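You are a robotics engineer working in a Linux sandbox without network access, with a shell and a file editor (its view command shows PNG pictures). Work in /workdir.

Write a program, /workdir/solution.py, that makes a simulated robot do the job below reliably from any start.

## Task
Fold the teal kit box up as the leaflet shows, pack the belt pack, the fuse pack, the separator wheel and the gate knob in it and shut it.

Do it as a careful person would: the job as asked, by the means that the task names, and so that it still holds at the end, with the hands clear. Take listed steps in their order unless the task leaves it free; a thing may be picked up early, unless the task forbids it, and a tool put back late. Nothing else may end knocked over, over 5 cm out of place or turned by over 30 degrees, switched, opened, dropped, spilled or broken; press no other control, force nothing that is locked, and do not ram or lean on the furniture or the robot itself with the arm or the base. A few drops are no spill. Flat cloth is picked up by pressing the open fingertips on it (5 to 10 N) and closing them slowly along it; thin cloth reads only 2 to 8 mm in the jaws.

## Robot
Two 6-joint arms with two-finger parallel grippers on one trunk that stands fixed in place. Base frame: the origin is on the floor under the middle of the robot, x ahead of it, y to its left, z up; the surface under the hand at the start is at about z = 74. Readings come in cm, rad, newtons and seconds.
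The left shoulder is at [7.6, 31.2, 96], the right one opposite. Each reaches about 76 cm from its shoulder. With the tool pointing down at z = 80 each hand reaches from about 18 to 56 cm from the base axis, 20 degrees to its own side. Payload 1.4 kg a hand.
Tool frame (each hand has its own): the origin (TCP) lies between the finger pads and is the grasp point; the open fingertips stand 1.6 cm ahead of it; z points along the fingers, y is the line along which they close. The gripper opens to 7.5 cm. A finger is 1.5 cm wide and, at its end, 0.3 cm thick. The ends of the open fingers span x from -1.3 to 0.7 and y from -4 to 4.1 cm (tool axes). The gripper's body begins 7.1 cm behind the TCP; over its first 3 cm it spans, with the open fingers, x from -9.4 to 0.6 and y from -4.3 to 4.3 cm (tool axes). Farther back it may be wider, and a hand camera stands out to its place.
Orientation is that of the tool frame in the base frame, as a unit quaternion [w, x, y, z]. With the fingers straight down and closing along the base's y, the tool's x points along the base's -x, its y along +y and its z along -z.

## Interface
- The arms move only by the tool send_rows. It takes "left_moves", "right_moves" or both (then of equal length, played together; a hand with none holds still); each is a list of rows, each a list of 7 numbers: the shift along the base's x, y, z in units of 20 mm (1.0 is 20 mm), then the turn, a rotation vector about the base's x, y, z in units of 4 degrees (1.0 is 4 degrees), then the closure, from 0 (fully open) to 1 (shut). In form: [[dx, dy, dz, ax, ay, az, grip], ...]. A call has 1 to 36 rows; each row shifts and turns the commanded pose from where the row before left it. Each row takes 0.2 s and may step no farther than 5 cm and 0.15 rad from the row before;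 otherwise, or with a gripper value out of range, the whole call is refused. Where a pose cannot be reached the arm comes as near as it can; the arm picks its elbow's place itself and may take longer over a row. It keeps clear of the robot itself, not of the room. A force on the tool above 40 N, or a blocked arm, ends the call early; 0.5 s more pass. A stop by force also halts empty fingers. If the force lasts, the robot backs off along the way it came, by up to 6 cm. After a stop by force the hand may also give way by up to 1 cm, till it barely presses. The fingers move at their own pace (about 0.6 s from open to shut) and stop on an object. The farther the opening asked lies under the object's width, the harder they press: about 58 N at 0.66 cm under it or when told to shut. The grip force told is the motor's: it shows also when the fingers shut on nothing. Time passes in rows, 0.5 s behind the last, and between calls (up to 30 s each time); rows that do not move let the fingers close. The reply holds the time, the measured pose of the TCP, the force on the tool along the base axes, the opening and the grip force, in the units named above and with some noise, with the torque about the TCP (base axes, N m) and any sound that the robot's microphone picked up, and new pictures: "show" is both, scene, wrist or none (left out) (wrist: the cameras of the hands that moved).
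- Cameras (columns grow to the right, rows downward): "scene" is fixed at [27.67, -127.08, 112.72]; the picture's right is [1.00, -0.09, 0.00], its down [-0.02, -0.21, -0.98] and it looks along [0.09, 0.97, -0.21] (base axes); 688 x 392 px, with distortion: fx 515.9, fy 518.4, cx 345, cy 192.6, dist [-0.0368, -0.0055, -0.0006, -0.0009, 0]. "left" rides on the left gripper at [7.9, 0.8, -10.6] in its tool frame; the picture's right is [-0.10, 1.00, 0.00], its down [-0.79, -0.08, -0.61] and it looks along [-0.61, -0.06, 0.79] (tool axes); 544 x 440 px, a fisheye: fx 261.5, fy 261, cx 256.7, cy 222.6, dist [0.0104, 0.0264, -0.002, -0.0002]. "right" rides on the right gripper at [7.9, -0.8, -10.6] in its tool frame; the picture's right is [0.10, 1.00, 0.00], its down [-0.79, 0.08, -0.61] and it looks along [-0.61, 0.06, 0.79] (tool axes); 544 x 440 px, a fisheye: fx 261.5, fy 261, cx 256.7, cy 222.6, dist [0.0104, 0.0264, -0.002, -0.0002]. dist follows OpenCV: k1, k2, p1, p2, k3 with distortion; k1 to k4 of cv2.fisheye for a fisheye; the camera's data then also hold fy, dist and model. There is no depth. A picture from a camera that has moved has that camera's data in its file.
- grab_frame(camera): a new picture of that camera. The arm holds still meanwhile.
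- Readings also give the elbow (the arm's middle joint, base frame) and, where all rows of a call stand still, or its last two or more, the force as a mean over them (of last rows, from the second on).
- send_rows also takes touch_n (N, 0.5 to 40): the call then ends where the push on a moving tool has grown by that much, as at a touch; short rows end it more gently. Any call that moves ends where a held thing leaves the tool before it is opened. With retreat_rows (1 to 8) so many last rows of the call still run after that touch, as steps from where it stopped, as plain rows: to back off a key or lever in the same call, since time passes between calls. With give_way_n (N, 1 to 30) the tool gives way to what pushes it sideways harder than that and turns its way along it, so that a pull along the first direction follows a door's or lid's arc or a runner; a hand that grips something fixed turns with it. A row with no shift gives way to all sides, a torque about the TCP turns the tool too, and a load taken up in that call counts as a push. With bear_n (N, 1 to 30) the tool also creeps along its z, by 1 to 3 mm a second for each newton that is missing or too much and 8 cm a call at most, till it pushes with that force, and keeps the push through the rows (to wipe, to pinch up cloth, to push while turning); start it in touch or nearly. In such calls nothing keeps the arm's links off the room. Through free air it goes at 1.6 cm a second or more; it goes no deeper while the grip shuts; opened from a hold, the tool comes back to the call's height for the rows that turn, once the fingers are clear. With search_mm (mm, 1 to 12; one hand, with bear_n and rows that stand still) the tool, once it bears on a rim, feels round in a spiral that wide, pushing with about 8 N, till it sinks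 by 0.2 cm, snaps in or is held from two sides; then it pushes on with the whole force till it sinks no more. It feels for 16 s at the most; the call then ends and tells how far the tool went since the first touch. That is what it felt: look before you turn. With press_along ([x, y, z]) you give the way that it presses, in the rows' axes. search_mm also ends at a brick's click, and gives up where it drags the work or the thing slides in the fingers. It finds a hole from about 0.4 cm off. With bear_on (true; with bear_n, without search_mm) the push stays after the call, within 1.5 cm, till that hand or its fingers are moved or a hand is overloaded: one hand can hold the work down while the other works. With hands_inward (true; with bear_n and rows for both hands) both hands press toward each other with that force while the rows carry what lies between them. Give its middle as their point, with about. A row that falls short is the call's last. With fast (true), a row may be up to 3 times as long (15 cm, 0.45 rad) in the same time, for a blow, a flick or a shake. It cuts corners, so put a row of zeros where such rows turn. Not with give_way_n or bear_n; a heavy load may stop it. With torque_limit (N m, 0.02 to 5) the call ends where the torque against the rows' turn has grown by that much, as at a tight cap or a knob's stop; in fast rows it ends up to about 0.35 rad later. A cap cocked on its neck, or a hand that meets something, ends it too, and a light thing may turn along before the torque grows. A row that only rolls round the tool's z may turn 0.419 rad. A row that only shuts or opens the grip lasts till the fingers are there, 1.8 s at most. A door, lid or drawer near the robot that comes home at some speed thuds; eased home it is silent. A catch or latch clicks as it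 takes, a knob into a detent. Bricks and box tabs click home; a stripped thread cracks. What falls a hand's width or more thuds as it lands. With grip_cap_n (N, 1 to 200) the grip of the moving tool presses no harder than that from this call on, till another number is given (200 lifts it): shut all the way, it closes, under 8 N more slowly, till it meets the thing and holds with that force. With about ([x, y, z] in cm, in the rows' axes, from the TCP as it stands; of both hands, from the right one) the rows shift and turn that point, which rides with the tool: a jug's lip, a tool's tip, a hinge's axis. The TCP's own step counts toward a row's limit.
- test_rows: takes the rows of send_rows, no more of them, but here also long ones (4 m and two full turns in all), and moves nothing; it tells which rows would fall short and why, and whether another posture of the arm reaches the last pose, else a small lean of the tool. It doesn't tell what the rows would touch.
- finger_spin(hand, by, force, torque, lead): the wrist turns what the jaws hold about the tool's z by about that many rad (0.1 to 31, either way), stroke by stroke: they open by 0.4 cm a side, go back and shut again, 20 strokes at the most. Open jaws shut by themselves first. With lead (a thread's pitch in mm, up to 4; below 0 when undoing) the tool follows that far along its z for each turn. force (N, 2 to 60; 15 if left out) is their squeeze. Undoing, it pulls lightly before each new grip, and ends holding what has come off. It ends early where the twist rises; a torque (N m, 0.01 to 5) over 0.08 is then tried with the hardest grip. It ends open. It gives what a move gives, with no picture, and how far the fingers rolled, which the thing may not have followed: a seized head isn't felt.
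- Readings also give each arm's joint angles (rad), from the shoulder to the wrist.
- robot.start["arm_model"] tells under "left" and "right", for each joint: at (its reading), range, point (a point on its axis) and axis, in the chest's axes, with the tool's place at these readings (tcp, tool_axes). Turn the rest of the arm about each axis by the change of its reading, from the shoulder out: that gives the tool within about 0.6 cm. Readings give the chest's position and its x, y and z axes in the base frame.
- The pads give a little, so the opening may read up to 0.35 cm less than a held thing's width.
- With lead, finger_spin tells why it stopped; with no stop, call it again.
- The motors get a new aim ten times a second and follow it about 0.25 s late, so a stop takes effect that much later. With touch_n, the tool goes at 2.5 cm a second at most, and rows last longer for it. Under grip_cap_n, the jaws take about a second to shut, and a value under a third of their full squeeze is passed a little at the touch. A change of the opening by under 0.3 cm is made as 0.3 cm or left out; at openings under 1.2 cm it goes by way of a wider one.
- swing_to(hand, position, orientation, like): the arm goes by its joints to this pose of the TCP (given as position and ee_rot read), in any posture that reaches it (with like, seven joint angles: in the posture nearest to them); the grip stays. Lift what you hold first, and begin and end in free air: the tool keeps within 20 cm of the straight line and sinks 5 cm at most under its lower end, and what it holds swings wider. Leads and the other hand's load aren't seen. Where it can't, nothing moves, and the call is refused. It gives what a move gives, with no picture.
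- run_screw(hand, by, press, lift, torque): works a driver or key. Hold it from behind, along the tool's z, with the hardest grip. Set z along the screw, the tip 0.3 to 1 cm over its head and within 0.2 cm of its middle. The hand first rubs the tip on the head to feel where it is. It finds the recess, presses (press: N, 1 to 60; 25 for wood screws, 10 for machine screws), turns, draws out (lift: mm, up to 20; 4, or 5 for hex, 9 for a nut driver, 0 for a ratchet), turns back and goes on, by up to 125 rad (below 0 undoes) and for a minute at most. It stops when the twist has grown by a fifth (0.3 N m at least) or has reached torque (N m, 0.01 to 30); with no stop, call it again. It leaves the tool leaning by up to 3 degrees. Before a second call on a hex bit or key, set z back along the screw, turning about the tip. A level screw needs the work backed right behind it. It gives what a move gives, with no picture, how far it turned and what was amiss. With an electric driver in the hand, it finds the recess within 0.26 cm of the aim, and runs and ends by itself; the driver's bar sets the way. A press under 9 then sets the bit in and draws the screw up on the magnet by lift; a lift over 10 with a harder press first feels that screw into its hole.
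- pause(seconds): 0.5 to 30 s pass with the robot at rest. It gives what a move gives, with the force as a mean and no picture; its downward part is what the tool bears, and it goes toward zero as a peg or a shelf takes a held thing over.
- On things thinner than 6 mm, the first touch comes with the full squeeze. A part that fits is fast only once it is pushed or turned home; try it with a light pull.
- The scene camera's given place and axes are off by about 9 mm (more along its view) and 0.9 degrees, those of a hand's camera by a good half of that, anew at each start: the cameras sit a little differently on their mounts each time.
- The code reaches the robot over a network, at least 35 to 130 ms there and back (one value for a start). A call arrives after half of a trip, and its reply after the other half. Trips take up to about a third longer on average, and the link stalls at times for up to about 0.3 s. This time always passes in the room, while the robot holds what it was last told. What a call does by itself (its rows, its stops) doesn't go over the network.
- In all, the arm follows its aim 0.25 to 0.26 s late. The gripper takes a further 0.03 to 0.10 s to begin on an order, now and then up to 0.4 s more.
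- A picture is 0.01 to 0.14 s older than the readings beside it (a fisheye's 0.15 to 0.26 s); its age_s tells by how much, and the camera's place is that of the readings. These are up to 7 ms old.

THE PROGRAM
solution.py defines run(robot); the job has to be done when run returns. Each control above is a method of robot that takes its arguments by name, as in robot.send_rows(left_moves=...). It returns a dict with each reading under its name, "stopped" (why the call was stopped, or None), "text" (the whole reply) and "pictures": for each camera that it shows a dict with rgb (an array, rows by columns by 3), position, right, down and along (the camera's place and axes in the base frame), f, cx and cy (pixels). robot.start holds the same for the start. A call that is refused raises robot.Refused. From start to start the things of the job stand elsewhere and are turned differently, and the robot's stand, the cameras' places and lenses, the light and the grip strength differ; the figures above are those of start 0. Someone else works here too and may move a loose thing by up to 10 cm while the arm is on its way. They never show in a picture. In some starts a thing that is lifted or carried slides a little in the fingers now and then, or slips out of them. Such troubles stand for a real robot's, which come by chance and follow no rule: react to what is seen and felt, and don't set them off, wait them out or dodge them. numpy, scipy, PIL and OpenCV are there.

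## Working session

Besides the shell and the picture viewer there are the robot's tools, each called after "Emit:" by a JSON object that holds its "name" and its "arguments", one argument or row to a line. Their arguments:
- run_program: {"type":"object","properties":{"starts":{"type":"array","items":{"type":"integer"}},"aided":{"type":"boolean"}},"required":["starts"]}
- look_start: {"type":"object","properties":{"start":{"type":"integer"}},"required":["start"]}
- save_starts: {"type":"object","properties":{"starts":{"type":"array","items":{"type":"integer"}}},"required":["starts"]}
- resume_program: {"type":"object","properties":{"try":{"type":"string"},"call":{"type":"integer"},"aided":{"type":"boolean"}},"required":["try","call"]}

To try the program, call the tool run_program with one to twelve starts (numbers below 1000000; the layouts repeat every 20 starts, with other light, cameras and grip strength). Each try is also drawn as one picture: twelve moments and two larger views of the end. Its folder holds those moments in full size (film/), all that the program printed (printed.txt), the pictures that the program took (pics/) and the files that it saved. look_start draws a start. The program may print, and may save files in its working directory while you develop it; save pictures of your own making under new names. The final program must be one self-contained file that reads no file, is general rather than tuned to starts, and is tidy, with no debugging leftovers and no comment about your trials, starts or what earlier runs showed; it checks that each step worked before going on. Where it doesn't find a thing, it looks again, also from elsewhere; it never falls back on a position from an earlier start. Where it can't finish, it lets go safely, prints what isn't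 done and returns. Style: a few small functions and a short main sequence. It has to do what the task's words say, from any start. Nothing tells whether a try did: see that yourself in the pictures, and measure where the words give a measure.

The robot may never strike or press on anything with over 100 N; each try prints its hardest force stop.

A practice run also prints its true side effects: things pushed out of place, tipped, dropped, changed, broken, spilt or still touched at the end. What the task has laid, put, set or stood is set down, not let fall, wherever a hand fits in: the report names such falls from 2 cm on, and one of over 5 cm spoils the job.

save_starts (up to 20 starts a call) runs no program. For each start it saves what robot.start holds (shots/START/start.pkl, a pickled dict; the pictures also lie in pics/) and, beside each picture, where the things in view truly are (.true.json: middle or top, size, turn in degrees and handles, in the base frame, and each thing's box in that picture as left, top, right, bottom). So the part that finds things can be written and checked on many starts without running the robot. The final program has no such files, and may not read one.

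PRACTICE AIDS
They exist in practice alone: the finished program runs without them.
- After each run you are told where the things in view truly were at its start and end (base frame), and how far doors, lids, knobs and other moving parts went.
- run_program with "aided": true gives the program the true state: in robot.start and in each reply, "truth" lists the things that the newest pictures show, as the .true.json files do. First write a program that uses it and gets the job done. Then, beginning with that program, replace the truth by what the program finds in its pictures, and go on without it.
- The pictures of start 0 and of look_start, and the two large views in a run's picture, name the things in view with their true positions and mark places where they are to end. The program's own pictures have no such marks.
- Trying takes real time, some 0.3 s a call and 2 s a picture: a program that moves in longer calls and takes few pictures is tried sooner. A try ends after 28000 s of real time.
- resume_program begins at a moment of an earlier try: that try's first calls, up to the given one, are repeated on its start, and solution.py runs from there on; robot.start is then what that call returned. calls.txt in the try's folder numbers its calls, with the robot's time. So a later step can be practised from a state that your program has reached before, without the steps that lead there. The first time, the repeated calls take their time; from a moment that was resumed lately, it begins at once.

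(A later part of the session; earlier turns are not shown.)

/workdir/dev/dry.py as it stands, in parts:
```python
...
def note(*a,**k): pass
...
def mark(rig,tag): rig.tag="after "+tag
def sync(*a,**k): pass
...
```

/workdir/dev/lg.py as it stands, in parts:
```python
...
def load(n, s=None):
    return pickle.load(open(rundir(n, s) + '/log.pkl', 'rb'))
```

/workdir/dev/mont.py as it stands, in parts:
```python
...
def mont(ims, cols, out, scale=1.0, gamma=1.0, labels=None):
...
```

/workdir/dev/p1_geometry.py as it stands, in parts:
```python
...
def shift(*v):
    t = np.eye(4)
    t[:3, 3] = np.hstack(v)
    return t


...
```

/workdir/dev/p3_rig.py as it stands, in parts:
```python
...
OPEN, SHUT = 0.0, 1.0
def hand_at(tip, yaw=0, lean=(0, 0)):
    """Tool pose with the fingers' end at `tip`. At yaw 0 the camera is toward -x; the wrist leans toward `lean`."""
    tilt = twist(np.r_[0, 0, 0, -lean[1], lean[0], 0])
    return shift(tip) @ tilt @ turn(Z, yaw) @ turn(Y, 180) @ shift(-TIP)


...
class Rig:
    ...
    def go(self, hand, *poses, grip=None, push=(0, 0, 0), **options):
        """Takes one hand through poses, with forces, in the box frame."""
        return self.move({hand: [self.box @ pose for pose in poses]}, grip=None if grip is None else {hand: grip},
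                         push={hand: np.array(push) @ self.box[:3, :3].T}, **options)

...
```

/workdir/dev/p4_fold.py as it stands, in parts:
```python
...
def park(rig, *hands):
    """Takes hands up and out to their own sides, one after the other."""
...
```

```bash
cd /workdir/dev; cat dbg.py mk.py dry.py lib.py opt.py show.py lg.py mont.py
```

```text
# ---- development helpers
import pickle, time
np.set_printoptions(precision=2, suppress=True, linewidth=170)
TRUE_NAMES = {"front wall": "front", "wall top": "rim", "inner wall": "inner", "back wall": "back", "lid": "lid", "lid flap": "flap",
              "left side": "near side", "right side": "far side", "left lid wing": "near wing", "right lid wing": "far wing",
              "left front ear": "near front ear", "right front ear": "far front ear", "left back ear": "near back ear", "right back ear": "far back ear"}

def true_angles(truth):
    return {TRUE_NAMES[t["name"][13:]]: t["now"] for t in truth or [] if t["name"][13:] in TRUE_NAMES and "now" in t}

def true_box(truth):
    for t in truth or []:
        if t["name"] == "teal kit box":
            return t["centre"], t["yaw"], t.get("tilt")

def overlay(belief, view, x=None, scale=1):
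    im = cv2.resize(view.picture["rgb"][..., ::-1], None, fx=scale, fy=scale, interpolation=cv2.INTER_CUBIC)
    x = belief.x if x is None else x
    poses = panel_poses(belief.angles(x)); stack = np.array(list(poses.values()))[EDGE_PANEL]
    pts = np.einsum("nij,nj->ni", stack[:, :3, :3], EDGE_POINTS) + stack[:, :3, 3]
    C = inv(belief.camera(view, x)) @ belief.box(x)
    vis = first_hit(poses, inv(C)[:3, 3], pts) > 0.99
    for p, cut in zip(project(view.picture, apply(C, pts[vis])), EDGE_CUT[vis]):
        cv2.circle(im, tuple(np.int32((p + .5) * scale - .5)), 1, (0, 0, 255) if cut else (255, 0, 255), -1)
    return im

class Logged:
    """Records every call for offline study."""
    def __init__(self, robot):
        self._r, self.start, self.Refused = robot, robot.start, robot.Refused
        self.log = [("start", {}, robot.start)]
        self.angles, self.boxtrue, self.n = true_angles(robot.start.get("truth")), true_box(robot.start.get("truth")), 0
        self.marks = {}; self.n0 = 0
    def __getattr__(self, name):
        def call(**kw):
            r = getattr(self._r, name)(**kw)
            self.n += 1
            self.log.append((name, kw, r))
            if r.get("pictures"):
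                self.fresh = true_angles(r.get("truth")); self.angles.update(self.fresh); self.boxtrue = true_box(r.get("truth")) or self.boxtrue
            odd = [x for x in r.get("text", "").split("\n") if x and not x.startswith(("left_", "right_", "time_s", "chest", "left joints", "right joints", "taken", "stops so far"))]
            if odd or r.get("stopped"): print("   !", self.n + self.n0, [x[:150].replace("out of reach, approached as far as the arm can", "") for x in odd] or r.get("stopped"))
            return r
        return call

def note(rig, tag, hands=HANDS, cam=None, side=0, gap=7.5):
    R = rig.robot
    s = "%3d %-10s" % (R.n + getattr(R, "n0", 0), tag)
    for h in hands:
        P = TIP + [0, side * (rig.now[h + "_grip_width"] / 2 + .15), 0]
        aim, tip = apply(inv(rig.box) @ rig.goal[h], P), apply(inv(rig.box) @ rig.pose(h), P)
        s += " %s %s off %s tilt %s F %s" % (h[0], tip.round(1), (tip - aim).round(1), between(rig.goal[h], rig.pose(h))[3:5].round(), np.round(rig.box[:3, :3].T @ rig.now[h + "_force"]))
    if cam:
        for c in cam.split(): R.grab_frame(camera=c)
        s += " | " + " ".join("%s=%.0f" % ("".join(w[:2] for w in k.split()), v) for k, v in R.angles.items() if abs(v) > 0.5) + " " + str(R.boxtrue)
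    print(s)

def short(k): return "".join(w[:2] for w in k.split())

def compare(rig, tag):
    R = rig.robot; B = rig.belief; sd = dict(zip(CREASES, np.sqrt(np.diag(B.cov))[CREASE_PART])); A = B.angles()
    print("%3d %-10s t %.0f box %s true %s |" % (R.n + R.n0, tag, rig.now["time_s"], B.x[BOX_PART], R.boxtrue),
          " ".join("%s %.0f/%.0f~%.0f" % (short(k), R.angles.get(k, 0), A[k], sd[k]) for k in CREASES if abs(R.angles.get(k, 0)) > 1 or abs(A[k]) > 1))

def mark(rig, name):
    """Remembers the state for resume_program."""
    R = rig.robot
    n = R.n + getattr(R, "n0", 0)
    R.marks[name] = dict(n=n, x=rig.belief.x.tolist(), cov=rig.belief.cov.tolist(), aim={h: a.tolist() for h, a in rig.aim.items()}, grip={h: float(g) for h, g in rig.grip.items()}, goal={h: a.tolist() for h, a in rig.goal.items()}, push={h: a.tolist() for h, a in rig.push.items()},
                         angles=dict(R.angles), model={"arm_model": R.model["arm_model"], "chest position": R.model["chest position"]}, extra=getattr(rig, "extra", None))
    print("MARK", name, n)

def run(robot):
    R = Logged(robot)
    R.model = robot.start
    if STATE:
        R.model = STATE["model"]; R.start = dict(robot.start, **R.model); R.n0 = STATE["n"]; R.angles = dict(STATE["angles"])
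    rig = Rig(R)
    if STATE:
        rig.belief.x, rig.belief.cov = np.array(STATE["x"]), np.array(STATE["cov"])
        rig.aim, rig.grip, rig.extra = {h: np.array(a) for h, a in STATE["aim"].items()}, STATE["grip"], STATE["extra"]
        rig.goal = {h: np.array(STATE["goal"][h]) if "goal" in STATE else rig.belief.error(h, read_joints(rig.now, h)) @ rig.aim[h] for h in HANDS}
        if "push" in STATE: rig.push = {h: np.array(a) for h, a in STATE["push"].items()}
    try:
        main(rig)
    finally:
        pickle.dump(R.log, open("log.pkl", "wb")); pickle.dump(R.marks, open("marks.pkl", "wb"))

def sync(rig, hands=HANDS):
    """Development only: takes the crease angles from the truth."""
    rig.robot.grab_frame(camera="scene")
    views = [rig.view(h) for h in hands]
    for k, a in rig.robot.angles.items():
        rig.belief.expect(k, a, 1)
    rig.belief.loosen(0.3, 1)
    for v in views:
        rig.belief.see(v)
#!/usr/bin/env python3
"""mk.py experiment.py [run mark]"""
import sys, glob, pickle, os, re
os.chdir('/workdir/dev')
from lg import rundir
src=''.join(open(f).read() for f in sorted(glob.glob('p[0-8]_*.py')))+open('dbg.py').read()+'\n\n'+open(sys.argv[1]).read()
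state=None
if len(sys.argv)>2:
    a=sys.argv[2].split(':'); d=rundir(a[0], int(a[1]) if len(a)>1 else None)
    state=pickle.load(open(d+'/marks.pkl','rb'))[sys.argv[3]]; print('resume',os.path.basename(d),state['n'])
src+='\nSTATE = '+repr(state).replace('np.float64','float')+'\n'
compile(src,'solution.py','exec')
open('/workdir/solution.py','w').write(src)
#!/usr/bin/env python3
"""dry.py experiment.py [run mark]: plays an experiment on ideal arms and prints tight clearances."""
import sys, traceback
from lib import *
class DryRobot:
    def __init__(s): s.start=dict(S2); s.angles={}; s.n=0; s.n0=0; s.boxtrue=None
    def pause(s,seconds): return s.rig.now
    def grab_frame(s,camera): pass
class DryRig(Rig):
    verbose="-v" in sys.argv
    def look(s,*a,**k): return 100,100
    def set(s,h,pose,push,grip):
        q,_=s.belief.arms[h].solve(pose,read_joints(s.now,h)); s.now=dict(s.now)
        s.now[h+"_joint angles"]=np.insert(np.radians(q),2,0); s.now[h+"_position"]=pose[:3,3]
        s.now[h+"_ee_rot"]=np.roll(Rotation.from_matrix(pose[:3,:3]).as_quat(),1); s.now[h+"_force"]=-2*push; s.now[h+"_grip_width"]=7.5*(1-grip)
        return q
    def send(s,rows,**o):
        w=dict(apart=(99,),plate=(99,),lim=(99,),low=(99,),card=(99,),elbow=(999,))
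        n=len(next(iter(rows.values())))
        for i in range(n):
            for h in rows:
                s.aim[h],s.goal[h],s.push[h],s.grip[h]=rows[h][i]; s.set(h,*rows[h][i][1:])
            for kind,poses in (("pose",s.goal),("aim",s.aim)):
                Q={h:s.belief.arms[h].solve(poses[h],read_joints(s.now,h))[0] for h in HANDS}
                S={h:spheres(h,poses[h],7.5*(1-s.grip[h]),Q[h]) for h in HANDS}
                d,a,b=gap_between(S["left"],S["right"]); w["apart"]=min(w["apart"],(round(d,1),i,kind,int(a),int(b)))
                for h in rows:
                    w["plate"]=min(w["plate"],(round(plate_gap(S[h]),1),i,kind,h))
                    m=np.abs(Q[h][:,None]-ARMS[h].limits); w["lim"]=min(w["lim"],(round(m.min()),i,h,int(m.min(1).argmin())))
                    w["elbow"]=min(w["elbow"],(round(Q[h][2]),i,h))
                    if kind=="pose":
                        body=np.r_[S[h][:len(TOOLS)],S[h][-22:]]
                        w["low"]=min(w["low"],(round((body[:,2]-body[:,3]).min()-TABLE,1),i,h))
                        d,name=card_gap(S[h] if s.free else body,s.box,s.belief.angles()); w["card"]=min(w["card"],(round(d,1),i,h,name))
        bad={k:tuple(float(x) if isinstance(x,np.floating) else x for x in v) for k,v in w.items() if v[0]<dict(apart=2.5,plate=1.8,lim=6,low=2.8,card=1,elbow=40)[k] or s.verbose}
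        if bad:
            st=[f"{f.name}:{f.lineno}" for f in traceback.extract_stack() if f.filename=="<string>" and f.name not in("move","go","<genexpr>","<module>")]
            print(s.tag,">".join(st),"rows",n,bad)
        s.robot.n+=1
        return True
    def move(s,paths,speed=10,**k):
        s.free=speed>=8
        return Rig.move(s,paths,speed,**k)
def note(*a,**k): pass
def compare(rig,tag): pass
def mark(rig,tag): rig.tag="after "+tag
def sync(*a,**k): pass
args=[a for a in sys.argv[1:] if a[0]!="-"]
exec(open(args[0]).read())
R=DryRobot(); rig=R.rig=DryRig(R); rig.tag="start"; rig.belief.x[BOX_PART]=37.5,-11.5,0
if len(args)>1:
    a=args[1].split(':'); M=pickle.load(open(rundir(a[0], int(a[1]) if len(a)>1 else None)+'/marks.pkl','rb'))[args[2]]
    rig.belief.x[44:]=M["x"][44:]; rig.extra=M.get("extra")
    for h in HANDS:
        rig.goal[h]=rig.aim[h]=np.array(M["goal"][h]); rig.grip[h]=M["grip"][h]
        rig.now=dict(rig.now); rig.now[h+"_joint angles"]=np.insert(np.radians(margin(h,rig.goal[h])[1]),2,0); rig.set(h,rig.goal[h],np.zeros(3),rig.grip[h])
main(rig); print("calls",R.n)
import glob, os
os.chdir('/workdir/dev')
exec(''.join(open(f).read() for f in sorted(glob.glob('p[0-8]_*.py')))+open('dbg.py').read())
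from lg import *
from mont import mont
def start(s): return pickle.load(open(f'/workdir/shots/{s}/start.pkl','rb'))
def truth(s):
    import json
    d={}
    for c in ['scene','left','right']:
        for t in json.load(open(f'/workdir/shots/{s}/pics/000_{c}.true.json'))['things']:
            d[t['name']]=t
    return d
def camera_of(pic): return frame(pic["position"], [pic[a] for a in ("right", "down", "along")])
S2=start(2); ARMS={h:Arm(S2,h) for h in HANDS}
def margin(h,pose):
    a=ARMS[h]; best=-99
    az=np.degrees(np.arctan2(pose[1,3]-a.points[0][1],pose[0,3]-6))*a.axes[0][2]
    yaw=np.degrees(np.arctan2(-pose[1,0],-pose[0,0]))
    q0=np.array([az,40,60,60,90,np.clip((az*a.axes[0][2]-yaw)*-a.axes[5][2],-110,110)])
    q,m=a.solve(pose,q0)
    if m>.05: return -m,q
    return np.abs(q[:,None]-a.limits).min(),q
def belief_at(n,name,s=None):
    M=pickle.load(open(rundir(n,s)+'/marks.pkl','rb'))[name]
    B=Belief(M['model']); B.x=np.array(M['x']); B.cov=np.array(M['cov']); return B
def views_of(L):
    out=[]
    for i,(name,kw,r) in enumerate(L):
        if 'left_position' in r: now=r
        for h in HANDS:
            if h in r.get('pictures',{}) and name!='start':
                v=View(h,r['pictures'][h],now); v.i=i; v.truth=r.get('truth'); v.now=now; out.append(v)
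    return out

# ---- rough shape of an arm, as spheres (offline planning only)
def _toolspheres():
    S=[]
    for x in (-8,-5.5,-3,-0.7):
        for y in (-2.9,0,2.9): S.append((x,y,-8.6,1.7))
    for x in (-6,-2.5):
        for y in (-3.5,0,3.5): S.append((x,y,-11,2))
    S+= [(-4.3,0,-14,3.2),(2.5,0,-10,1.8),(5,0,-10.5,2),(8.3,0,-11,2.8)]
    return np.array(S,float)
TOOLS=_toolspheres()
def spheres(h,pose,gap=7.5,q=None):
    if q is None: m,q=margin(h,pose)
    tool,P,A=ARMS[h].chain(q)
    S=[np.c_[apply(pose,TOOLS[:,:3]),TOOLS[:,3]]]
    F=[(x,s*(gap/2+0.15+0.07*(1.6-z)),z,0.3+0.07*(1.6-z)) for s in (-1,1) for z in (1.3,0,-1.5,-3,-4.5,-6) for x in np.arange(0.3,-1.3-(1.6-z)*0.93,-1.2)]
    F=np.array(F); S.append(np.c_[apply(pose,F[:,:3]),F[:,3]])
    c=P[5]-pose[:3,2]*3.6; out=unit(P[4]-c)
    S.append([[*(c+out*k),3.3] for k in (0,3.5,7)])
    S.append([[*P[3],3.6],[*(P[3]+out*4),3.2]])
    S.append([[*((P[3]+c)/2+out*5.5),3.2]])
    S.append([[*(P[2]+(P[3]-P[2])*t),4.3] for t in np.linspace(0,0.9,8)])
    S.append([[*(P[1]+(P[2]-P[1])*t),4.5] for t in np.linspace(0,1,8)])
    return np.vstack(S)
def gap_between(a,b):
    d=np.linalg.norm(a[:,None,:3]-b[None,:,:3],axis=-1)-a[:,None,3]-b[None,:,3]
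    i,j=np.unravel_index(d.argmin(),d.shape); return d.min(),i,j
def plate_gap(a):
    a=a[:-8]; d=np.c_[np.maximum(a[:,0]-17,0),np.maximum(np.maximum(80-a[:,2],a[:,2]-86),0)]
    return (np.linalg.norm(d,axis=1)-a[:,3]).min()
def check(B,left=None,right=None,gl=0,gr=7.5):
    out=[];S={}
    for h,p,g in (("left",left,gl),("right",right,gr)):
        if p is None: continue
        m,q=margin(h,B@p); S[h]=spheres(h,B@p,g,q)
        out.append("%s lim %.0f elbow %.0f plate %.1f low %.1f"%(h[0],m,q[2],plate_gap(S[h]),(S[h][:len(TOOLS),2]-S[h][:len(TOOLS),3]).min()-TABLE))
    if len(S)==2: out.append("apart %.1f (%d,%d)"%gap_between(S["left"],S["right"]))
    return " | ".join(out)
def card_gap(S, box, angles):
    best=(99,None)
    for name,pose in panel_poses(angles).items():
        p=apply(inv(box@pose),S[:,:3]); c=np.array(PANELS[name][3]); n=unit((np.roll(c,-1,0)-c)[:,::-1]*[1,-1])
        out=np.maximum((p[:,:2]@n.T-(c*n).sum(1)).max(1),0)
        d=(np.hypot(out,p[:,2])-S[:,3]-CARD).min()
        if d<best[0] and abs((box@pose)[2,2])<0.99: best=(d,name)
    return best
from lib import *
def score(B,worker,keys,holder,verbose=False,angles={}):
    h=OTHER[worker]; m,q=margin(h,B@holder)
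    if m<0: return m-20
    SH=spheres(h,B@holder,0,q); SH2=spheres(h,B@shift(0,0,4)@holder,0)
    low=lambda S:(S[:22,2]-S[:22,3]).min()-TABLE
    sc=dict(hlim=(m-8)/3,hplate=plate_gap(SH)-2,hlow=low(SH)-3.2,helbow=(q[2]-45)/3,hcard=card_gap(SH,B,angles)[0]-1.2)
    for i,(pose,push,gap) in enumerate(keys):
        m,q=margin(worker,B@pose)
        if m<0: return m-20
        P=ARMS[worker].lead(q,np.array(push,float))@B@pose if np.any(push) else B@pose
        S=spheres(worker,P,gap,None if np.any(push) else q)
        sc["apart%d"%i]=gap_between(S,SH)[0]-2.5; sc["plate%d"%i]=plate_gap(S)-1.8; sc["lim%d"%i]=(m-6)/3; sc["elbow%d"%i]=(q[2]-42)/3; sc["low%d"%i]=low(S)-3
    if verbose: print({k:round(float(v),1) for k,v in sorted(sc.items(),key=lambda kv:kv[1])[:5]})
    return min(sc.values())
def search(f,lo,hi,n=250,seed=0):
    rng=np.random.default_rng(seed); lo,hi=np.array(lo,float),np.array(hi,float)
    best=max(((f(p),tuple(p)) for p in rng.uniform(lo,hi,(n//3,len(lo)))))
    for k in range(n):
        p=np.clip(best[1]+rng.normal(size=len(lo))*(hi-lo)*0.2*(1-k/n)*(rng.random(len(lo))<.5),lo,hi); s=f(p)
        if s>best[0]: best=(s,tuple(p))
    print(round(best[0],2),np.round(best[1],1)); f(np.array(best[1]),True); return best
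from lib import *
import sys
# show.py run prev mark hand side first last
n,prev,name,h,side,a,b=sys.argv[1:8]
B=belief_at(prev,name); n0=pickle.load(open(rundir(prev)+'/marks.pkl','rb'))[name]['n']
for i,(name,kw,r) in enumerate(load(n)):
    if int(a)<=i+n0<=int(b) and h+"_position" in r:
        T=inv(B.box())@B.error(h,read_joints(r,h))@read_pose(r,h)
        print(i+n0,name,len(kw.get(h+"_moves",[])),"tip",apply(T,TIP+int(side)*(r[h+"_grip_width"]/2+.15)*Y),"lean",np.degrees(-T[:2,2]).round(1),"F",r[h+"_force"],"w",r[h+"_grip_width"])
import pickle, glob, sys
def rundir(n, s=None):
    g = sorted(glob.glob('/workdir/runs/%03d_*' % int(n)))
    return g[0] if s is None else [x for x in g if ('start%d_' % s) in x + '_'][0]
def load(n, s=None):
    return pickle.load(open(rundir(n, s) + '/log.pkl', 'rb'))
import sys, cv2, numpy as np
def mont(ims, cols, out, scale=1.0, gamma=1.0, labels=None):
    ims=[cv2.imread(i) if isinstance(i,str) else i for i in ims]
    H=max(i.shape[0] for i in ims); W=max(i.shape[1] for i in ims)
    o=[]
    for k,i in enumerate(ims):
        c=np.zeros((H,W,3),np.uint8); c[:i.shape[0],:i.shape[1]]=i
        c=(255*(c/255.)**gamma).astype(np.uint8)
        c=cv2.resize(c,None,fx=scale,fy=scale,interpolation=cv2.INTER_CUBIC if scale>1 else cv2.INTER_AREA)
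        if labels: cv2.putText(c,str(labels[k]),(4,16),0,0.5,(0,0,0),3); cv2.putText(c,str(labels[k]),(4,16),0,0.5,(0,255,255),1)
        o.append(c)
    while len(o)%cols: o.append(o[0]*0)
    cv2.imwrite(out,np.vstack([np.hstack(o[r:r+cols]) for r in range(0,len(o),cols)]))
```

```bash
cd /workdir/dev; for f in e22 e23 e24 e26 e27 e28; do echo "#### $f"; cat $f.py; done; cat ../runs/042_start7/printed.txt | tail -30
```

```text
#### e22
EAR_YAWS = {"near front": -72, "far front": -88, "near back": 50, "far back": 70}
LID_HOLD, FRONT_HOLD = hand_at((0, 21, CARD), -20, (0, 15)), hand_at((0, -16, CARD), 20, (0, -15))

def fold_ear(rig, side, end):
    s, e = {"near": -1, "far": 1}[side], {"front": -1, "back": 1}[end]
    hand, name = ("right" if e < 0 else "left"), f"{side} {end}"

    def at(angle, z=1.0, radius=4.6):
        beyond, inside = polar(radius, angle)
        lean = s * np.interp(angle, (30, 150), (6, -16)) - 4 * (s > 0 and e > 0), 18 * e
        return hand_at((s * (9.65 - inside), e * (7.8 + beyond), z), EAR_YAWS[name], lean)

    def push(angle):
        beyond, inside = polar(1.3, angle + 90)
        return np.array([-s * inside, e * beyond, 0])

    holder = LID_HOLD if e < 0 else FRONT_HOLD
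    enter(rig, OTHER[hand], holder, SHUT); hold(rig, OTHER[hand], holder, 12)
    enter(rig, hand, at(-38), SHUT)
    angles = np.linspace(-38, 166, 13)
    for part in np.split(angles, [5, 7, 10]):
        rig.go(hand, *map(at, part), push=[push(a) * (a > 0) for a in part], speed=4)
        note(rig, "ear %.0f" % part[-1], [hand], cam=hand)
    rig.go(hand, *map(at, (145, 125, 105, 85, 65)), at(65, 7), speed=6)
    note(rig, "ear free", [hand], cam=hand)
    rig.belief.expect(name + " ear", 85, 8)
    park(rig, hand, OTHER[hand])


def main(rig):
    for end in "back", "front":
        fold_ear(rig, "near", end)
    sync(rig); mark(rig, "near")
    drag(rig, 37, -9, 0); sync(rig); compare(rig, "drag"); park(rig, "left", "right"); mark(rig, "drag")
    for end in "back", "front":
        fold_ear(rig, "far", end)
    sync(rig); mark(rig, "ears")
#### e23
def roll_way(front):
    """(pose, push, grip) for the shut fingers pushing the front flap up, over and down."""
    def at(x, z, lean, outer=0.7):
        gap = max(0, outer - x - 0.3) / np.cos(np.radians(lean))
        return finger_at(front.spot + x * front.out + z * Z, 0, (0, -lean), 1, gap), 1 - gap / 7.5
    def force(angle, n):
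        x, z = polar(n, angle + 90)
        return x * front.out + z * Z
    L = front.length
    up = [(*at(*polar(L, a) - (-0.3, 1.8), 15), -3 * front.out) for a in (20, 35, 50, 65, 80, 90)]
    over = [(*at(*polar(4.3, a) + (0, 5.6), 15), force(a, 5)) for a in (105, 120, 135, 150, 165, 180)]
    down = [(*at(*polar(3.7, a) + (-0.68, 5.49) - polar(0.3, a + 90), np.interp(a, (195, 255), (15, 0)), np.interp(a, (195, 255), (0.5, 0.25))),
             -4 * Z * (a < 250)) for a in (195, 210, 225, 240, 255, 270)]
    return at, up, over, down


def play(rig, hand, way, speed):
    poses, grips, pushes = zip(*way)
    return rig.go(hand, *poses, grip=grips, push=pushes, speed=speed)



def nudge(rig, s):
    def at(out, z):
        return hand_at((s * (9.65 + out), -7, z), 90, (0, -25))
    rig.go("right", at(3, 7.5), grip=SHUT, speed=10)
    rig.go("right", at(3, 3.5), at(1.2, 3.5), at(0.3, 3.5), push=[0 * X, 0 * X, -4 * s * X], speed=4)
    rig.now = rig.robot.pause(seconds=2)
    note(rig, "nudge", ["right"], cam="right")
    rig.go("right", at(0.8, 3.5), at(2, 3.5), at(2, 7.5), speed=3)
    note(rig, "nudged", ["right"], cam="right")


def main(rig):
    front = Flap("front", "right", (0, -8.17), (0, -1), 11.43, 12, hand_at((-1, 3.5, CARD), 0, (-12, 20)))
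    enter(rig, "left", front.holder, SHUT); hold(rig, "left", front.holder, 22)
    enter(rig, "right", hand_at((11, -12, 8), 90, (0, -25)), SHUT)
    for s in 1, -1:
        nudge(rig, s)
    mark(rig, "nudged")
    rim = Flap("rim", "right", (0, -13.66), (0, -1), 5.94, 12, None)
    rig.go("right", hand_at((-5, -15, 8), 40, (0, -15)), rim.at(7, 7), grip=OPEN)
    print(lift_edge(rig, rim))
    note(rig, "ajar", ["right"], cam="right")
    mark(rig, "ajar")
    at, up, over, down = roll_way(front)
    rig.go("right", front.at(13, 6), speed=6)
    rig.go("right", at(13.5, 6, 15)[0], grip=SHUT, speed=6)
    rig.go("right", at(13, 0.2, 15)[0], speed=5)
    rig.go("right", at(11.3, 0.2, 15)[0], push=-3 * front.out, speed=3)
    play(rig, "right", up[:4], 4)
    note(rig, "up2", ["right"], cam="left", side=1)
    play(rig, "right", up[4:], 4)
    note(rig, "up", ["right"], cam="right left", side=1); mark(rig, "up")
    play(rig, "right", over[:3], 3)
    note(rig, "over1", ["right"], cam="left", side=1)
    play(rig, "right", over[3:], 3)
    note(rig, "over2", ["right"], cam="right left", side=1); mark(rig, "over")
    play(rig, "right", down[:3], 2)
    note(rig, "down1", ["right"], cam="left", side=1)
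    play(rig, "right", down[3:], 2)
    note(rig, "down2", ["right"], cam="right left scene", side=1); mark(rig, "down")
    print(rig.now["right_grip_width"], rig.now["right_finger_force"])
#### e24
def roll_way(front):
    """(pose, push, grip) for the shut fingers pushing the front flap up, over and down."""
    def at(x, z, lean, outer=0.7):
        gap = max(0, outer - x - 0.3) / np.cos(np.radians(lean))
        return finger_at(front.spot + x * front.out + z * Z, 0, (0, -lean), 1, gap), 1 - gap / 7.5
    def force(angle, n):
        x, z = polar(n, angle + 90)
        return x * front.out + z * Z
    L = front.length
    up = [(*at(*polar(L, a) - (-0.3, 1.8), 15), -3 * front.out) for a in (20, 35, 50, 65, 80, 90)]
    over = [(*at(*polar(4.2, a) + (0, 5.6), 15, 2), force(a, 3)) for a in (105, 120, 135, 150, 165, 180)]
    down = [(*at(*polar(3.4, a) + (-0.68, 5.49) - polar(0.3, a + 90), np.interp(a, (195, 255), (15, 0)), np.interp(a, (195, 240), (1.5, 0.25))),
             -4 * Z * (a < 250)) for a in (195, 210, 225, 240, 255, 270)]
    return at, up, over, down


def play(rig, hand, way, speed):
    poses, grips, pushes = zip(*way)
    return rig.go(hand, *poses, grip=grips, push=pushes, speed=speed)



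def nudge(rig, s):
    def at(out, z):
        return hand_at((s * (9.65 + out), -7, z), 90, (0, -25))
    rig.go("right", at(3, 7.5), grip=SHUT, speed=10)
    rig.go("right", at(3, 3.5), at(1.2, 3.5), at(0.3, 3.5), push=[0 * X, 0 * X, -4 * s * X], speed=4)
    rig.now = rig.robot.pause(seconds=2)
    note(rig, "nudge", ["right"], cam="right")
    rig.go("right", at(0.8, 3.5), at(2, 3.5), at(2, 7.5), speed=3)
    note(rig, "nudged", ["right"], cam="right")


def main(rig):
    front = Flap("front", "right", (0, -8.17), (0, -1), 11.43, 12, hand_at((-1, 3.5, CARD), 0, (-12, 20)))
    at, up, over, down = roll_way(front)
    play(rig, "right", over[:3], 3)
    note(rig, "over1", ["right"], cam="left", side=1)
    play(rig, "right", over[3:], 3)
    note(rig, "over2", ["right"], cam="right left", side=1); mark(rig, "over")
    play(rig, "right", down[:3], 2)
    note(rig, "down1", ["right"], cam="left", side=1)
    play(rig, "right", down[3:], 2)
    note(rig, "down2", ["right"], cam="right left scene", side=1); mark(rig, "down")
    print(rig.now["right_grip_width"], rig.now["right_finger_force"])
#### e26
def roll_way(front):
    """(pose, push, grip) for the shut fingers pushing the front flap up, over and down."""
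    def at(x, z, lean, outer=0.7):
        gap = max(0, outer - x - 0.3) / np.cos(np.radians(lean))
        return finger_at(front.spot + x * front.out + z * Z, 0, (0, -lean), 1, gap), 1 - gap / 7.5
    def force(angle, n):
        x, z = polar(n, angle + 90)
        return x * front.out + z * Z
    L = front.length
    up = [(*at(*polar(L, a) - (-0.3, 1.8), 15), -3 * front.out) for a in (20, 35, 50, 65, 80, 90)]
    over = [(*at(*polar(4.2, a) + (0, 5.6), 15, 2), force(a, 3)) for a in (105, 120, 135, 150, 165, 180)]
    down = [(*at(*polar(3.4, a) + (-0.68, 5.49) - polar(0.3, a + 90), np.interp(a, (195, 255), (15, 0)), np.interp(a, (195, 240), (1.5, 0.25))),
             -4 * Z * (a < 250)) for a in (195, 210, 225, 240, 255, 270)]
    return at, up, over, down


def play(rig, hand, way, speed):
    poses, grips, pushes = zip(*way)
    return rig.go(hand, *poses, grip=grips, push=pushes, speed=speed)



def nudge(rig, s):
    def at(out, z):
        return hand_at((s * (9.65 + out), -7, z), 90, (0, -25))
    rig.go("right", at(3, 7.5), grip=SHUT, speed=10)
    rig.go("right", at(3, 3.5), at(1.2, 3.5), at(0.3, 3.5), push=[0 * X, 0 * X, -4 * s * X], speed=4)
    rig.now = rig.robot.pause(seconds=2)
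    note(rig, "nudge", ["right"], cam="right")
    rig.go("right", at(0.8, 3.5), at(2, 3.5), at(2, 7.5), speed=3)
    note(rig, "nudged", ["right"], cam="right")


def main(rig):
    front = Flap("front", "right", (0, -8.17), (0, -1), 11.43, 12, hand_at((-1, 3.5, CARD), 0, (-12, 20)))
    at, up, over, down = roll_way(front)
    def pinch(gap, z, up=0):
        return hand_at((-0.8, -8.4 + gap / 2, z), 0, (-6, 0)), 1 - gap / 7.5, up * Z
    play(rig, "right", down[:3] + [pinch(3.3, 2), pinch(3.2, 1.3)], 2)
    note(rig, "low", ["right"], cam="left", side=1); mark(rig, "low")
    print(rig.now["right_grip_width"], rig.now["right_finger_force"])
    for gap, z in (2.6, 1.3), (2.2, 1.5), (1.8, 1.8), (1.4, 2.0), (0.9, 2.1), (0.5, 2.1):
        play(rig, "right", [pinch(gap, z, 2)], 1)
        note(rig, "pinch", ["right"], cam="left", side=1)
        print(gap, rig.now["right_grip_width"], rig.now["right_finger_force"])
    mark(rig, "pinched")
    play(rig, "right", [pinch(0.5, 1.5, -5)], 1)
    note(rig, "push", ["right"], cam="left", side=1)
    play(rig, "right", [(pinch(1, 1.5)[0], 0.6, 0 * Z)] * 3 + [(pinch(1, 7.5)[0], 0.6, 0 * Z)], 5)
    note(rig, "free", ["right"], cam="left", side=1)
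    park(rig, "right", "left"); sync(rig); mark(rig, "locked")
#### e27
def roll_way(front):
    """(pose, push, grip) for the shut fingers pushing the front flap up, over and down."""
    def at(x, z, lean, outer=0.7):
        gap = max(0, outer - x - 0.3) / np.cos(np.radians(lean))
        return finger_at(front.spot + x * front.out + z * Z, 0, (0, -lean), 1, gap), 1 - gap / 7.5
    def force(angle, n):
        x, z = polar(n, angle + 90)
        return x * front.out + z * Z
    L = front.length
    up = [(*at(*polar(L, a) - (-0.3, 1.8), 15), -3 * front.out) for a in (20, 35, 50, 65, 80, 90)]
    over = [(*at(*polar(4.2, a) + (0, 5.6), 15, 2), force(a, 3)) for a in (105, 120, 135, 150, 165, 180)]
    down = [(*at(*polar(3.4, a) + (-0.68, 5.49) - polar(0.3, a + 90), np.interp(a, (195, 255), (15, 0)), np.interp(a, (195, 240), (1.5, 0.25))),
             -4 * Z * (a < 250)) for a in (195, 210, 225, 240, 255, 270)]
    return at, up, over, down


def play(rig, hand, way, speed):
    poses, grips, pushes = zip(*way)
    return rig.go(hand, *poses, grip=grips, push=pushes, speed=speed)



def nudge(rig, s):
    def at(out, z):
        return hand_at((s * (9.65 + out), -7, z), 90, (0, -25))
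    rig.go("right", at(3, 7.5), grip=SHUT, speed=10)
    rig.go("right", at(3, 3.5), at(1.2, 3.5), at(0.3, 3.5), push=[0 * X, 0 * X, -4 * s * X], speed=4)
    rig.now = rig.robot.pause(seconds=2)
    note(rig, "nudge", ["right"], cam="right")
    rig.go("right", at(0.8, 3.5), at(2, 3.5), at(2, 7.5), speed=3)
    note(rig, "nudged", ["right"], cam="right")


def main(rig):
    front = Flap("front", "right", (0, -8.17), (0, -1), 11.43, 12, hand_at((-1, 3.5, CARD), 0, (-12, 20)))
    at, up, over, down = roll_way(front)
    def pinch(gap, z, up=0):
        return hand_at((-0.8, -8.4 + gap / 2, z), 0, (-6, 0)), 1 - gap / 7.5, up * Z
    for cap, z, push in (15, 1.8, 8), (15, 1.4, 12), (25, 1.2, 15), (35, 1.0, 20):
        rig.go("right", pinch(0.9, z)[0], grip=SHUT, push=-push * Z, speed=1, grip_cap_n=cap)
        note(rig, "push", ["right"], cam="left", side=1)
        print(cap, rig.now["right_grip_width"], rig.now["right_finger_force"])
    mark(rig, "pushed")
    play(rig, "right", [pinch(0.9, 1.2)[:1] + (SHUT, 0 * Z)] + [(pinch(1, 1.2)[0], 0.6, 0 * Z)] * 3 + [(pinch(1, 7.5)[0], 0.6, 0 * Z)], 5)
    note(rig, "free", ["right"], cam="left", side=1)
    park(rig, "right", "left"); sync(rig); mark(rig, "locked")
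#### e28
def main(rig):
    pose = hand_at((-1, -7.6, 5.8), 0, (0, 0))
    rig.go("right", shift(0, -6, 3) @ pose, shift(0, 0, 2) @ pose, grip=SHUT)
    rig.go("right", shift(0, 0, 0.5) @ pose, speed=3)
    for push in 3, 7, 12, 17:
        rig.go("right", shift(0, 0, -0.2) @ pose, push=-push * Z, speed=2)
        note(rig, "press", ["right"], cam="right")
    rig.go("right", shift(0, 0, 3) @ pose, speed=3)
    note(rig, "free", ["right"], cam="right")
    park(rig, "right"); sync(rig); mark(rig, "locked")
298 press      r [-0.9 -7.5  5.6] off [0.1 0.1 0. ] tilt [ 0. -0.] F [1. 1. 1.] | fr=90 ri=76 nefrea=90 in=103 fabaea=89 newi=1 nesi=88 fafrea=90 fasi=88 nebaea=87 ([37.4, -9.0, 74.1], 2.0, 0)
300 press      r [-0.7 -7.5  5.3] off [ 0.3  0.1 -0.3] tilt [ 0. -1.] F [-2. -0.  2.] | fr=90 ri=76 nefrea=90 in=103 fabaea=89 newi=1 nesi=88 fafrea=90 fasi=88 nebaea=87 ([37.4, -9.0, 74.1], 2.0, 0)
302 press      r [-0.4 -7.5  5.1] off [ 0.6  0.1 -0.5] tilt [ 0. -1.] F [-1. -0.  2.] | fr=90 ri=76 nefrea=90 in=103 fabaea=89 newi=1 nesi=88 fafrea=90 fasi=88 nebaea=87 ([37.4, -9.0, 74.1], 2.0, 0)
304 press      r [ 0.1 -7.6  4.7] off [ 1.1  0.  -0.9] tilt [ 0. -2.] F [-0. -0.  1.] | fr=90 ri=76 nefrea=90 in=103 fabaea=89 newi=1 nesi=88 fafrea=90 fasi=88 nebaea=87 ([37.4, -9.0, 74.1], 2.0, 0)
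306 free       r [-0.9 -7.8  8.5] off [ 0.1 -0.2 -0.3] tilt [-0. -0.] F [ 1. -1. -3.] | fr=90 ri=76 nefrea=90 in=103 fabaea=89 newi=1 nesi=88 fafrea=90 fasi=88 nebaea=87 ([37.4, -9.0, 74.1], 2.0, 0)
MARK locked 311
```

```bash
cd /workdir/dev; ls ../runs/042_start7/pics; python3 - <<'E'
from mont import mont
import glob
f=sorted(glob.glob('/workdir/runs/042_start7/pics/*.png'))
print(f)
mont([x for x in f if 'scene' not in x][-6:],3,'/tmp/a.png',1.0)
E
```

```text
355_right.json
355_right.png
359_right.json
359_right.png
361_right.json
361_right.png
363_right.json
363_right.png
365_right.json
365_right.png
367_right.json
367_right.png
370_scene.json
370_scene.png
371_left.json
371_left.png
372_right.json
372_right.png
['/workdir/runs/042_start7/pics/355_right.png', '/workdir/runs/042_start7/pics/359_right.png', '/workdir/runs/042_start7/pics/361_right.png', '/workdir/runs/042_start7/pics/363_right.png', '/workdir/runs/042_start7/pics/365_right.png', '/workdir/runs/042_start7/pics/367_right.png', '/workdir/runs/042_start7/pics/370_scene.png', '/workdir/runs/042_start7/pics/371_left.png', '/workdir/runs/042_start7/pics/372_right.png']
```

View /tmp/a.png

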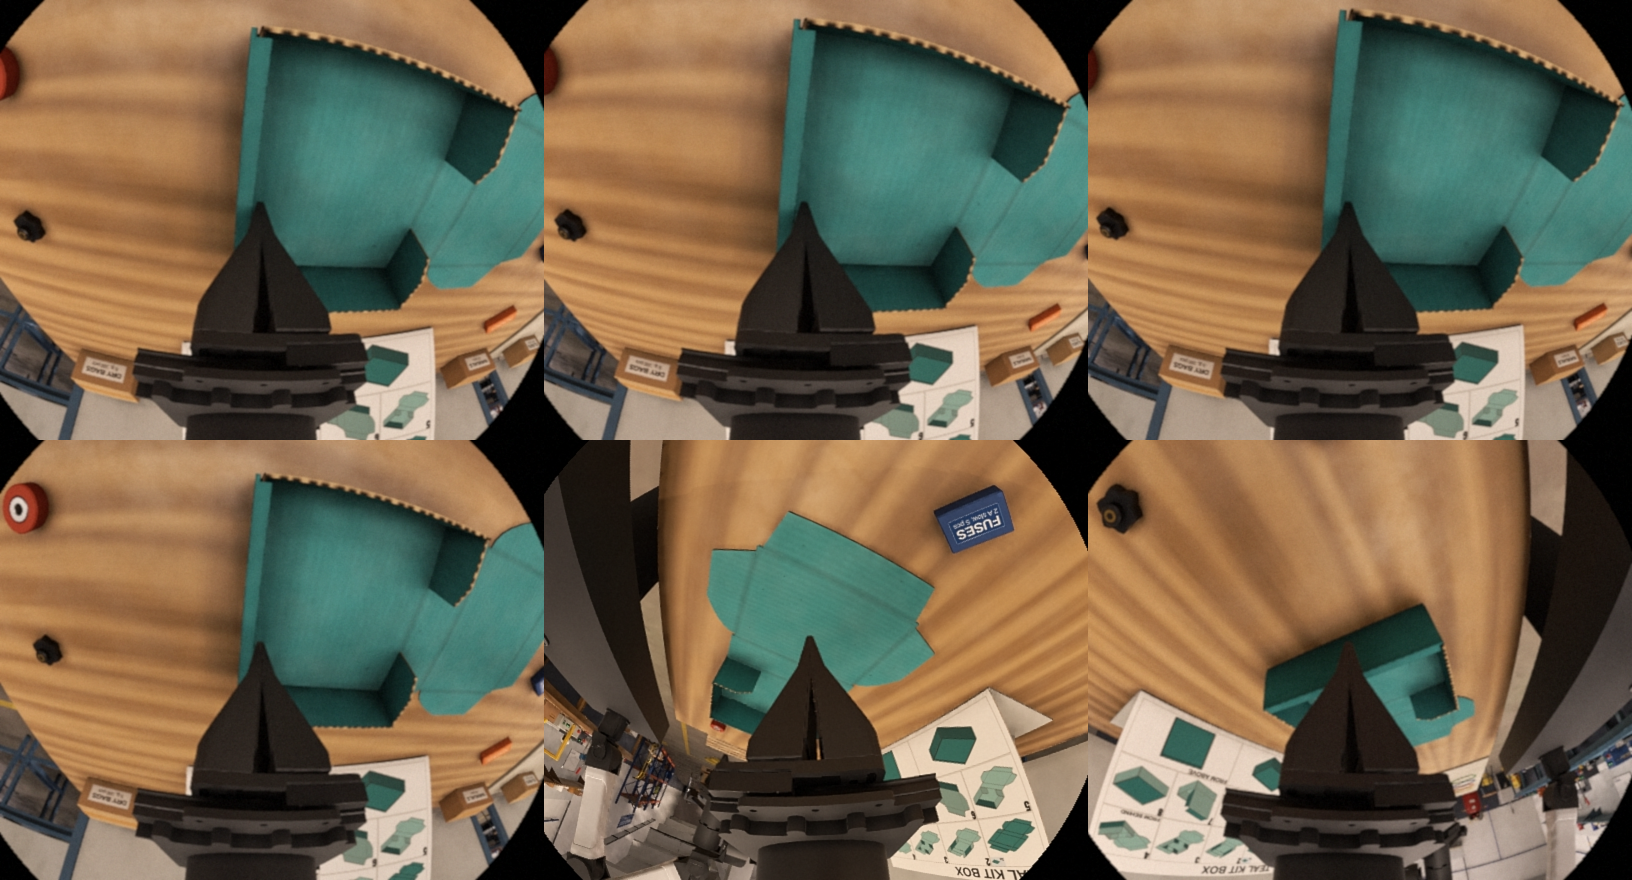

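```bash
cd /workdir/dev; python3 - <<'E'
from lg import *
L=load(42)
for t in L[-3][2]['truth']: 
    if 'teal' in t['name']: print(t)
E
cat > e29.py <<'E'
def main(rig):
    for u in -5, 5:
        pose = hand_at((u, -8.4, 5.8), 90, (0, 0))
        rig.go("right", shift(0, -4, 3) @ pose, shift(0, 0, 2) @ pose, grip=SHUT)
        rig.go("right", shift(0, 0, 0.5) @ pose, speed=3)
        for push in 4, 9, 15, 22:
            rig.go("right", shift(0, 0, -0.2) @ pose, push=-push * Z, speed=2)
            note(rig, "press", ["right"], cam="right")
        rig.go("right", shift(0, 0, 3) @ pose, speed=3)
        note(rig, "free", ["right"], cam="right")
    park(rig, "right"); sync(rig); mark(rig, "locked")
E
./dry.py e29.py 42 locked | grep -v " | "; ./mk.py e29.py 42 locked
```

```text
{'name': 'teal kit box', 'centre': [37.4, -9.0, 74.1], 'size': [19.3, 16.3, 0.3], 'yaw': 2.0, 'tilt': 0, 'foot_top_z': [74.0, 74.3]}
{'name': 'teal kit box inside', 'top': [37.4, -8.9, 74.3], 'size': [16.6, 12.6], 'yaw': 2.0}
{'name': 'teal kit box wall top', 'centre': [37.7, -16.9, 79.7], 'moves': 'turns', 'axis': [-1.0, -0.03, 0.0], 'pivot': [37.7, -17.2, 79.7], 'now': 75.7, 'shut_open': [90.0, 0.0]}
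{'name': 'teal kit box left front ear', 'centre': [30.9, -17.1, 77.0], 'handles': [[33.2, -17.0, 75.9]], 'moves': 'turns', 'axis': [-0.03, 0.0, 1.0], 'pivot': [28.0, -17.2, 77.0], 'now': 89.6, 'shut_open': [90.0, 0.0]}
{'name': 'teal kit box front wall', 'centre': [37.7, -17.2, 76.9], 'moves': 'turns', 'axis': [-1.0, -0.03, 0.0], 'pivot': [37.7, -17.2, 74.1], 'now': 89.7, 'shut_open': [90.0, 0.0]}
{'name': 'teal kit box inner wall', 'centre': [37.7, -16.5, 77.1], 'handles': [[37.7, -16.5, 75.2]], 'moves': 'turns', 'axis': [-1.0, -0.03, 0.0], 'pivot': [37.7, -16.6, 79.8], 'now': 103.3, 'shut_open': [90.0, 0.0]}
{'name': 'teal kit box lid flap', 'centre': [36.3, 22.2, 74.2], 'handles': [[36.3, 23.8, 74.2]], 'moves': 'turns', 'axis': [1.0, 0.03, 0.0], 'pivot': [36.4, 19.9, 74.1], 'now': 0.2, 'shut_open': [90.0, 0.0]}
{'name': 'teal kit box lid', 'centre': [36.7, 12.3, 74.1], 'moves': 'turns', 'axis': [1.0, 0.03, 0.0], 'pivot': [36.9, 4.6, 74.1], 'now': -0.0, 'shut_open': [90.0, 0.0]}
{'name': 'teal kit box left lid wing', 'centre': [25.4, 12.2, 74.2], 'handles': [[23.5, 13.5, 74.2]], 'moves': 'turns', 'axis': [-0.03, 1.0, 0.0], 'pivot': [27.5, 12.0, 74.1], 'now': 0.6, 'shut_open': [90.0, 0.0]}
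{'name': 'teal kit box left side', 'centre': [27.7, -9.4, 76.9], 'moves': 'turns', 'axis': [-0.03, 1.0, 0.0], 'pivot': [27.8, -9.4, 74.1], 'now': 88.5, 'shut_open': [90.0, 0.0]}
{'name': 'teal kit box right lid wing', 'centre': [48.0, 13.0, 74.2], 'handles': [[49.7, 14.4, 74.2]], 'moves': 'turns', 'axis': [0.03, -1.0, 0.0], 'pivot': [45.9, 12.6, 74.1], 'now': 0.2, 'shut_open': [90.0, 0.0]}
{'name': 'teal kit box right side', 'centre': [47.1, -8.7, 76.9], 'moves': 'turns', 'axis': [0.03, -1.0, 0.0], 'pivot': [47.1, -8.7, 74.1], 'now': 88.5, 'shut_open': [90.0, 0.0]}
calls 15
resume 042_start7 311
```

Emit:
{"name": "resume_program", "arguments": {
  "try": "042_start7",
  "call": 311,
  "aided": true
}}

```text
start 7: the program ran to its end; ended at 691 s after 28 calls; force stops 0; side effects: none; picture: runs/043_start7/film.png
truly, at the start (base frame, cm): teal kit box middle [33.8, -2.8, 74.1], turned 13.0 degrees; belt pack middle [61.7, 39.8, 74.9], turned -46.0 degrees; teal kit box inside top [33.7, -2.6, 74.3], turned 13.0 degrees; fuse pack middle [41.7, 32.3, 74.8], turned -117.0 degrees; separator wheel middle [29.7, -37.4, 74.9], turned 55.0 degrees; gate knob middle [45.6, -39.8, 75.0], turned 88.0 degrees; teal kit box back wall middle [31.3, 7.9, 74.1], turned to -0.0 degrees (shut 90.0, open 0.0); teal kit box lid middle [29.0, 18.0, 74.1], turned to 0.0 degrees (shut 90.0, open 0.0); teal kit box front wall middle [36.2, -13.4, 74.1], turned to -0.0 degrees (shut 90.0, open 0.0); teal kit box wall top middle [36.9, -16.4, 74.1], turned to -0.0 degrees (shut 90.0, open 0.0); teal kit box left front ear middle [24.1, -16.0, 74.1], turned to -0.0 degrees (shut 90.0, open 0.0); teal kit box right lid wing middle [39.9, 20.9, 74.1],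 turned to 0.0 degrees (shut 90.0, open 0.0); teal kit box inner wall middle [37.6, -19.4, 74.1], turned to -0.0 degrees (shut 90.0, open 0.0); teal kit box right back ear middle [43.4, 10.5, 74.1], turned to 0.0 degrees (shut 90.0, open 0.0); teal kit box left lid wing middle [17.9, 15.8, 74.1], turned to 0.0 degrees (shut 90.0, open 0.0); teal kit box left side middle [21.7, -5.6, 74.1], turned to 0.0 degrees (shut 90.0, open 0.0)
truly, at the end (base frame, cm): teal kit box middle [37.4, -8.9, 74.1], turned 2.0 degrees; belt pack middle [61.7, 39.8, 74.9], turned -46.0 degrees; teal kit box inside top [37.4, -8.7, 74.3], turned 2.0 degrees; fuse pack middle [41.7, 32.3, 74.8], turned -117.0 degrees; separator wheel middle [29.7, -37.4, 74.9], turned 55.0 degrees; gate knob middle [45.6, -39.8, 75.0], turned 88.0 degrees; teal kit box wall top middle [37.7, -16.7, 79.7], turned to 89.7 degrees (shut 90.0, open 0.0); teal kit box front wall middle [37.7, -17.1, 76.9], turned to 89.5 degrees (shut 90.0, open 0.0); teal kit box lid flap middle [36.3, 22.4, 74.2], turned to 0.2 degrees (shut 90.0, open 0.0); teal kit box inner wall middle [37.6, -16.4, 76.9], turned to 89.6 degrees (shut 90.0, open 0.0); teal kit box lid middle [36.7, 12.4, 74.1], turned to -0.0 degrees (shut 90.0, open 0.0); teal kit box left lid wing middle [25.3, 12.4, 74.2], turned to 0.6 degrees (shut 90.0, open 0.0); teal kit box left side middle [27.7, -9.2, 76.9], turned to 89.2 degrees (shut 90.0, open 0.0); teal kit box right lid wing middle [48.0, 13.1, 74.2], turned to 0.2 degrees (shut 90.0, open 0.0); teal kit box right side middle [47.1, -8.6, 76.9], turned to 89.2 degrees (shut 90.0, open 0.0); teal kit box back wall middle [37.0, 2.0, 74.1], turned to 0.0 degrees (shut 90.0, open 0.0)
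truly, parts that move: teal kit box back wall turns from 90 (shut) to 0 (open) degrees: -0 at the start, -0 to -0 on the way, 0 at the end; teal kit box lid turns from 90 (shut) to 0 (open) degrees: 0 at the start, 0 to 0 on the way, -0 at the end; teal kit box front wall turns from 90 (shut) to 0 (open) degrees: -0 at the start, -0 to 89.7 on the way, 89.5 at the end; teal kit box wall top turns from 90 (shut) to 0 (open) degrees: -0 at the start, -0 to 89.7 on the way, 89.7 at the end; teal kit box left front ear turns from 90 (shut) to 0 (open) degrees: -0 at the start, -0 to -0 on the way, -0 at the end; teal kit box right lid wing turns from 90 (shut) to 0 (open) degrees: 0 at the start, 0 to 0.2 on the way, 0.2 at the end; teal kit box inner wall turns from 90 (shut) to 0 (open) degrees: -0 at the start, -0 to 103.3 on the way, 89.6 at the end; teal kit box right back ear turns from 90 (shut) to 0 (open) degrees: 0 at the start, 0 to 88.8 on the way, 88.8 at the end
   ! 314 ['heard: click, click']
314 press      r [-5.2 -8.3  5.8] off [-0.2  0.1  0.2] tilt [0. 1.] F [-0.  1. 12.] | fr=90 ri=81 nefrea=90 in=98 fabaea=89 newi=1 nesi=89 fafrea=90 fasi=89 nebaea=87 ([37.4, -9.0, 74.2], 2.0, 0)
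316 press      r [-5.2 -8.3  5.8] off [-0.2  0.1  0.2] tilt [0. 1.] F [-2.  1. 16.] | fr=90 ri=82 nefrea=90 in=98 fabaea=89 newi=1 nesi=89 fafrea=90 fasi=89 nebaea=87 ([37.4, -9.0, 74.2], 2.0, 0)
318 press      r [-5.2 -8.3  5.7] off [-0.2  0.1  0.1] tilt [0. 1.] F [-3. -0. 21.] | fr=90 ri=86 nefrea=90 in=93 fabaea=89 newi=1 nesi=89 fafrea=90 fasi=89 nebaea=87 ([37.4, -9.0, 74.2], 2.0, 0)
320 press      r [-5.3 -8.2  5.6] off [-0.3  0.2 -0. ] tilt [0. 1.] F [-1. -1. 27.] | fr=90 ri=90 nefrea=90 in=90 fabaea=89 newi=1 nesi=89 fafrea=90 fasi=89 nebaea=87 ([37.4, -9.0, 74.2], 2.0, 0)
322 free       r [-5.1 -8.3  8.6] off [-0.1  0.1 -0.2] tilt [0. 0.] F [ 0.  0. -3.] | fr=90 ri=90 nefrea=90 in=90 fabaea=89 newi=1 nesi=89 fafrea=90 fasi=89 nebaea=87 ([37.4, -9.0, 74.1], 2.0, 0)
326 press      r [ 4.8 -8.3  5.7] off [-0.2  0.1  0.1] tilt [0. 1.] F [3. 1. 9.] | fr=90 ri=90 nefrea=90 in=90 fabaea=89 newi=1 nesi=89 fafrea=90 fasi=89 nebaea=87 ([37.4, -9.0, 74.1], 2.0, 0)
328 press      r [ 4.8 -8.4  5.6] off [-0.2  0.   0. ] tilt [0. 1.] F [-5. -1. 12.] | fr=90 ri=90 nefrea=90 in=90 fabaea=89 newi=1 nesi=89 fafrea=90 fasi=89 nebaea=87 ([37.4, -9.0, 74.2], 2.0, 0)
330 press      r [ 4.7 -8.4  5.6] off [-0.3  0.  -0. ] tilt [0. 1.] F [ 2.  1. 22.] | fr=90 ri=90 nefrea=90 in=90 fabaea=89 newi=1 nesi=89 fafrea=90 fasi=89 nebaea=87 ([37.4, -9.0, 74.2], 2.0, 0)
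332 press      r [ 4.6 -8.3  5.4] off [-0.4  0.1 -0.2] tilt [0. 1.] F [ 1. -1. 25.] | fr=90 ri=90 nefrea=90 in=90 fabaea=89 newi=1 nesi=89 fafrea=90 fasi=89 nebaea=87 ([37.4, -9.0, 74.2], 2.0, 0)
334 free       r [ 5.  -8.3  8.6] off [-0.   0.1 -0.2] tilt [1. 0.] F [ 3.  1. -2.] | fr=90 ri=90 nefrea=90 in=90 fabaea=89 newi=1 nesi=89 fafrea=90 fasi=89 nebaea=87 ([37.4, -8.9, 74.1], 2.0, 0)
MARK locked 339
```

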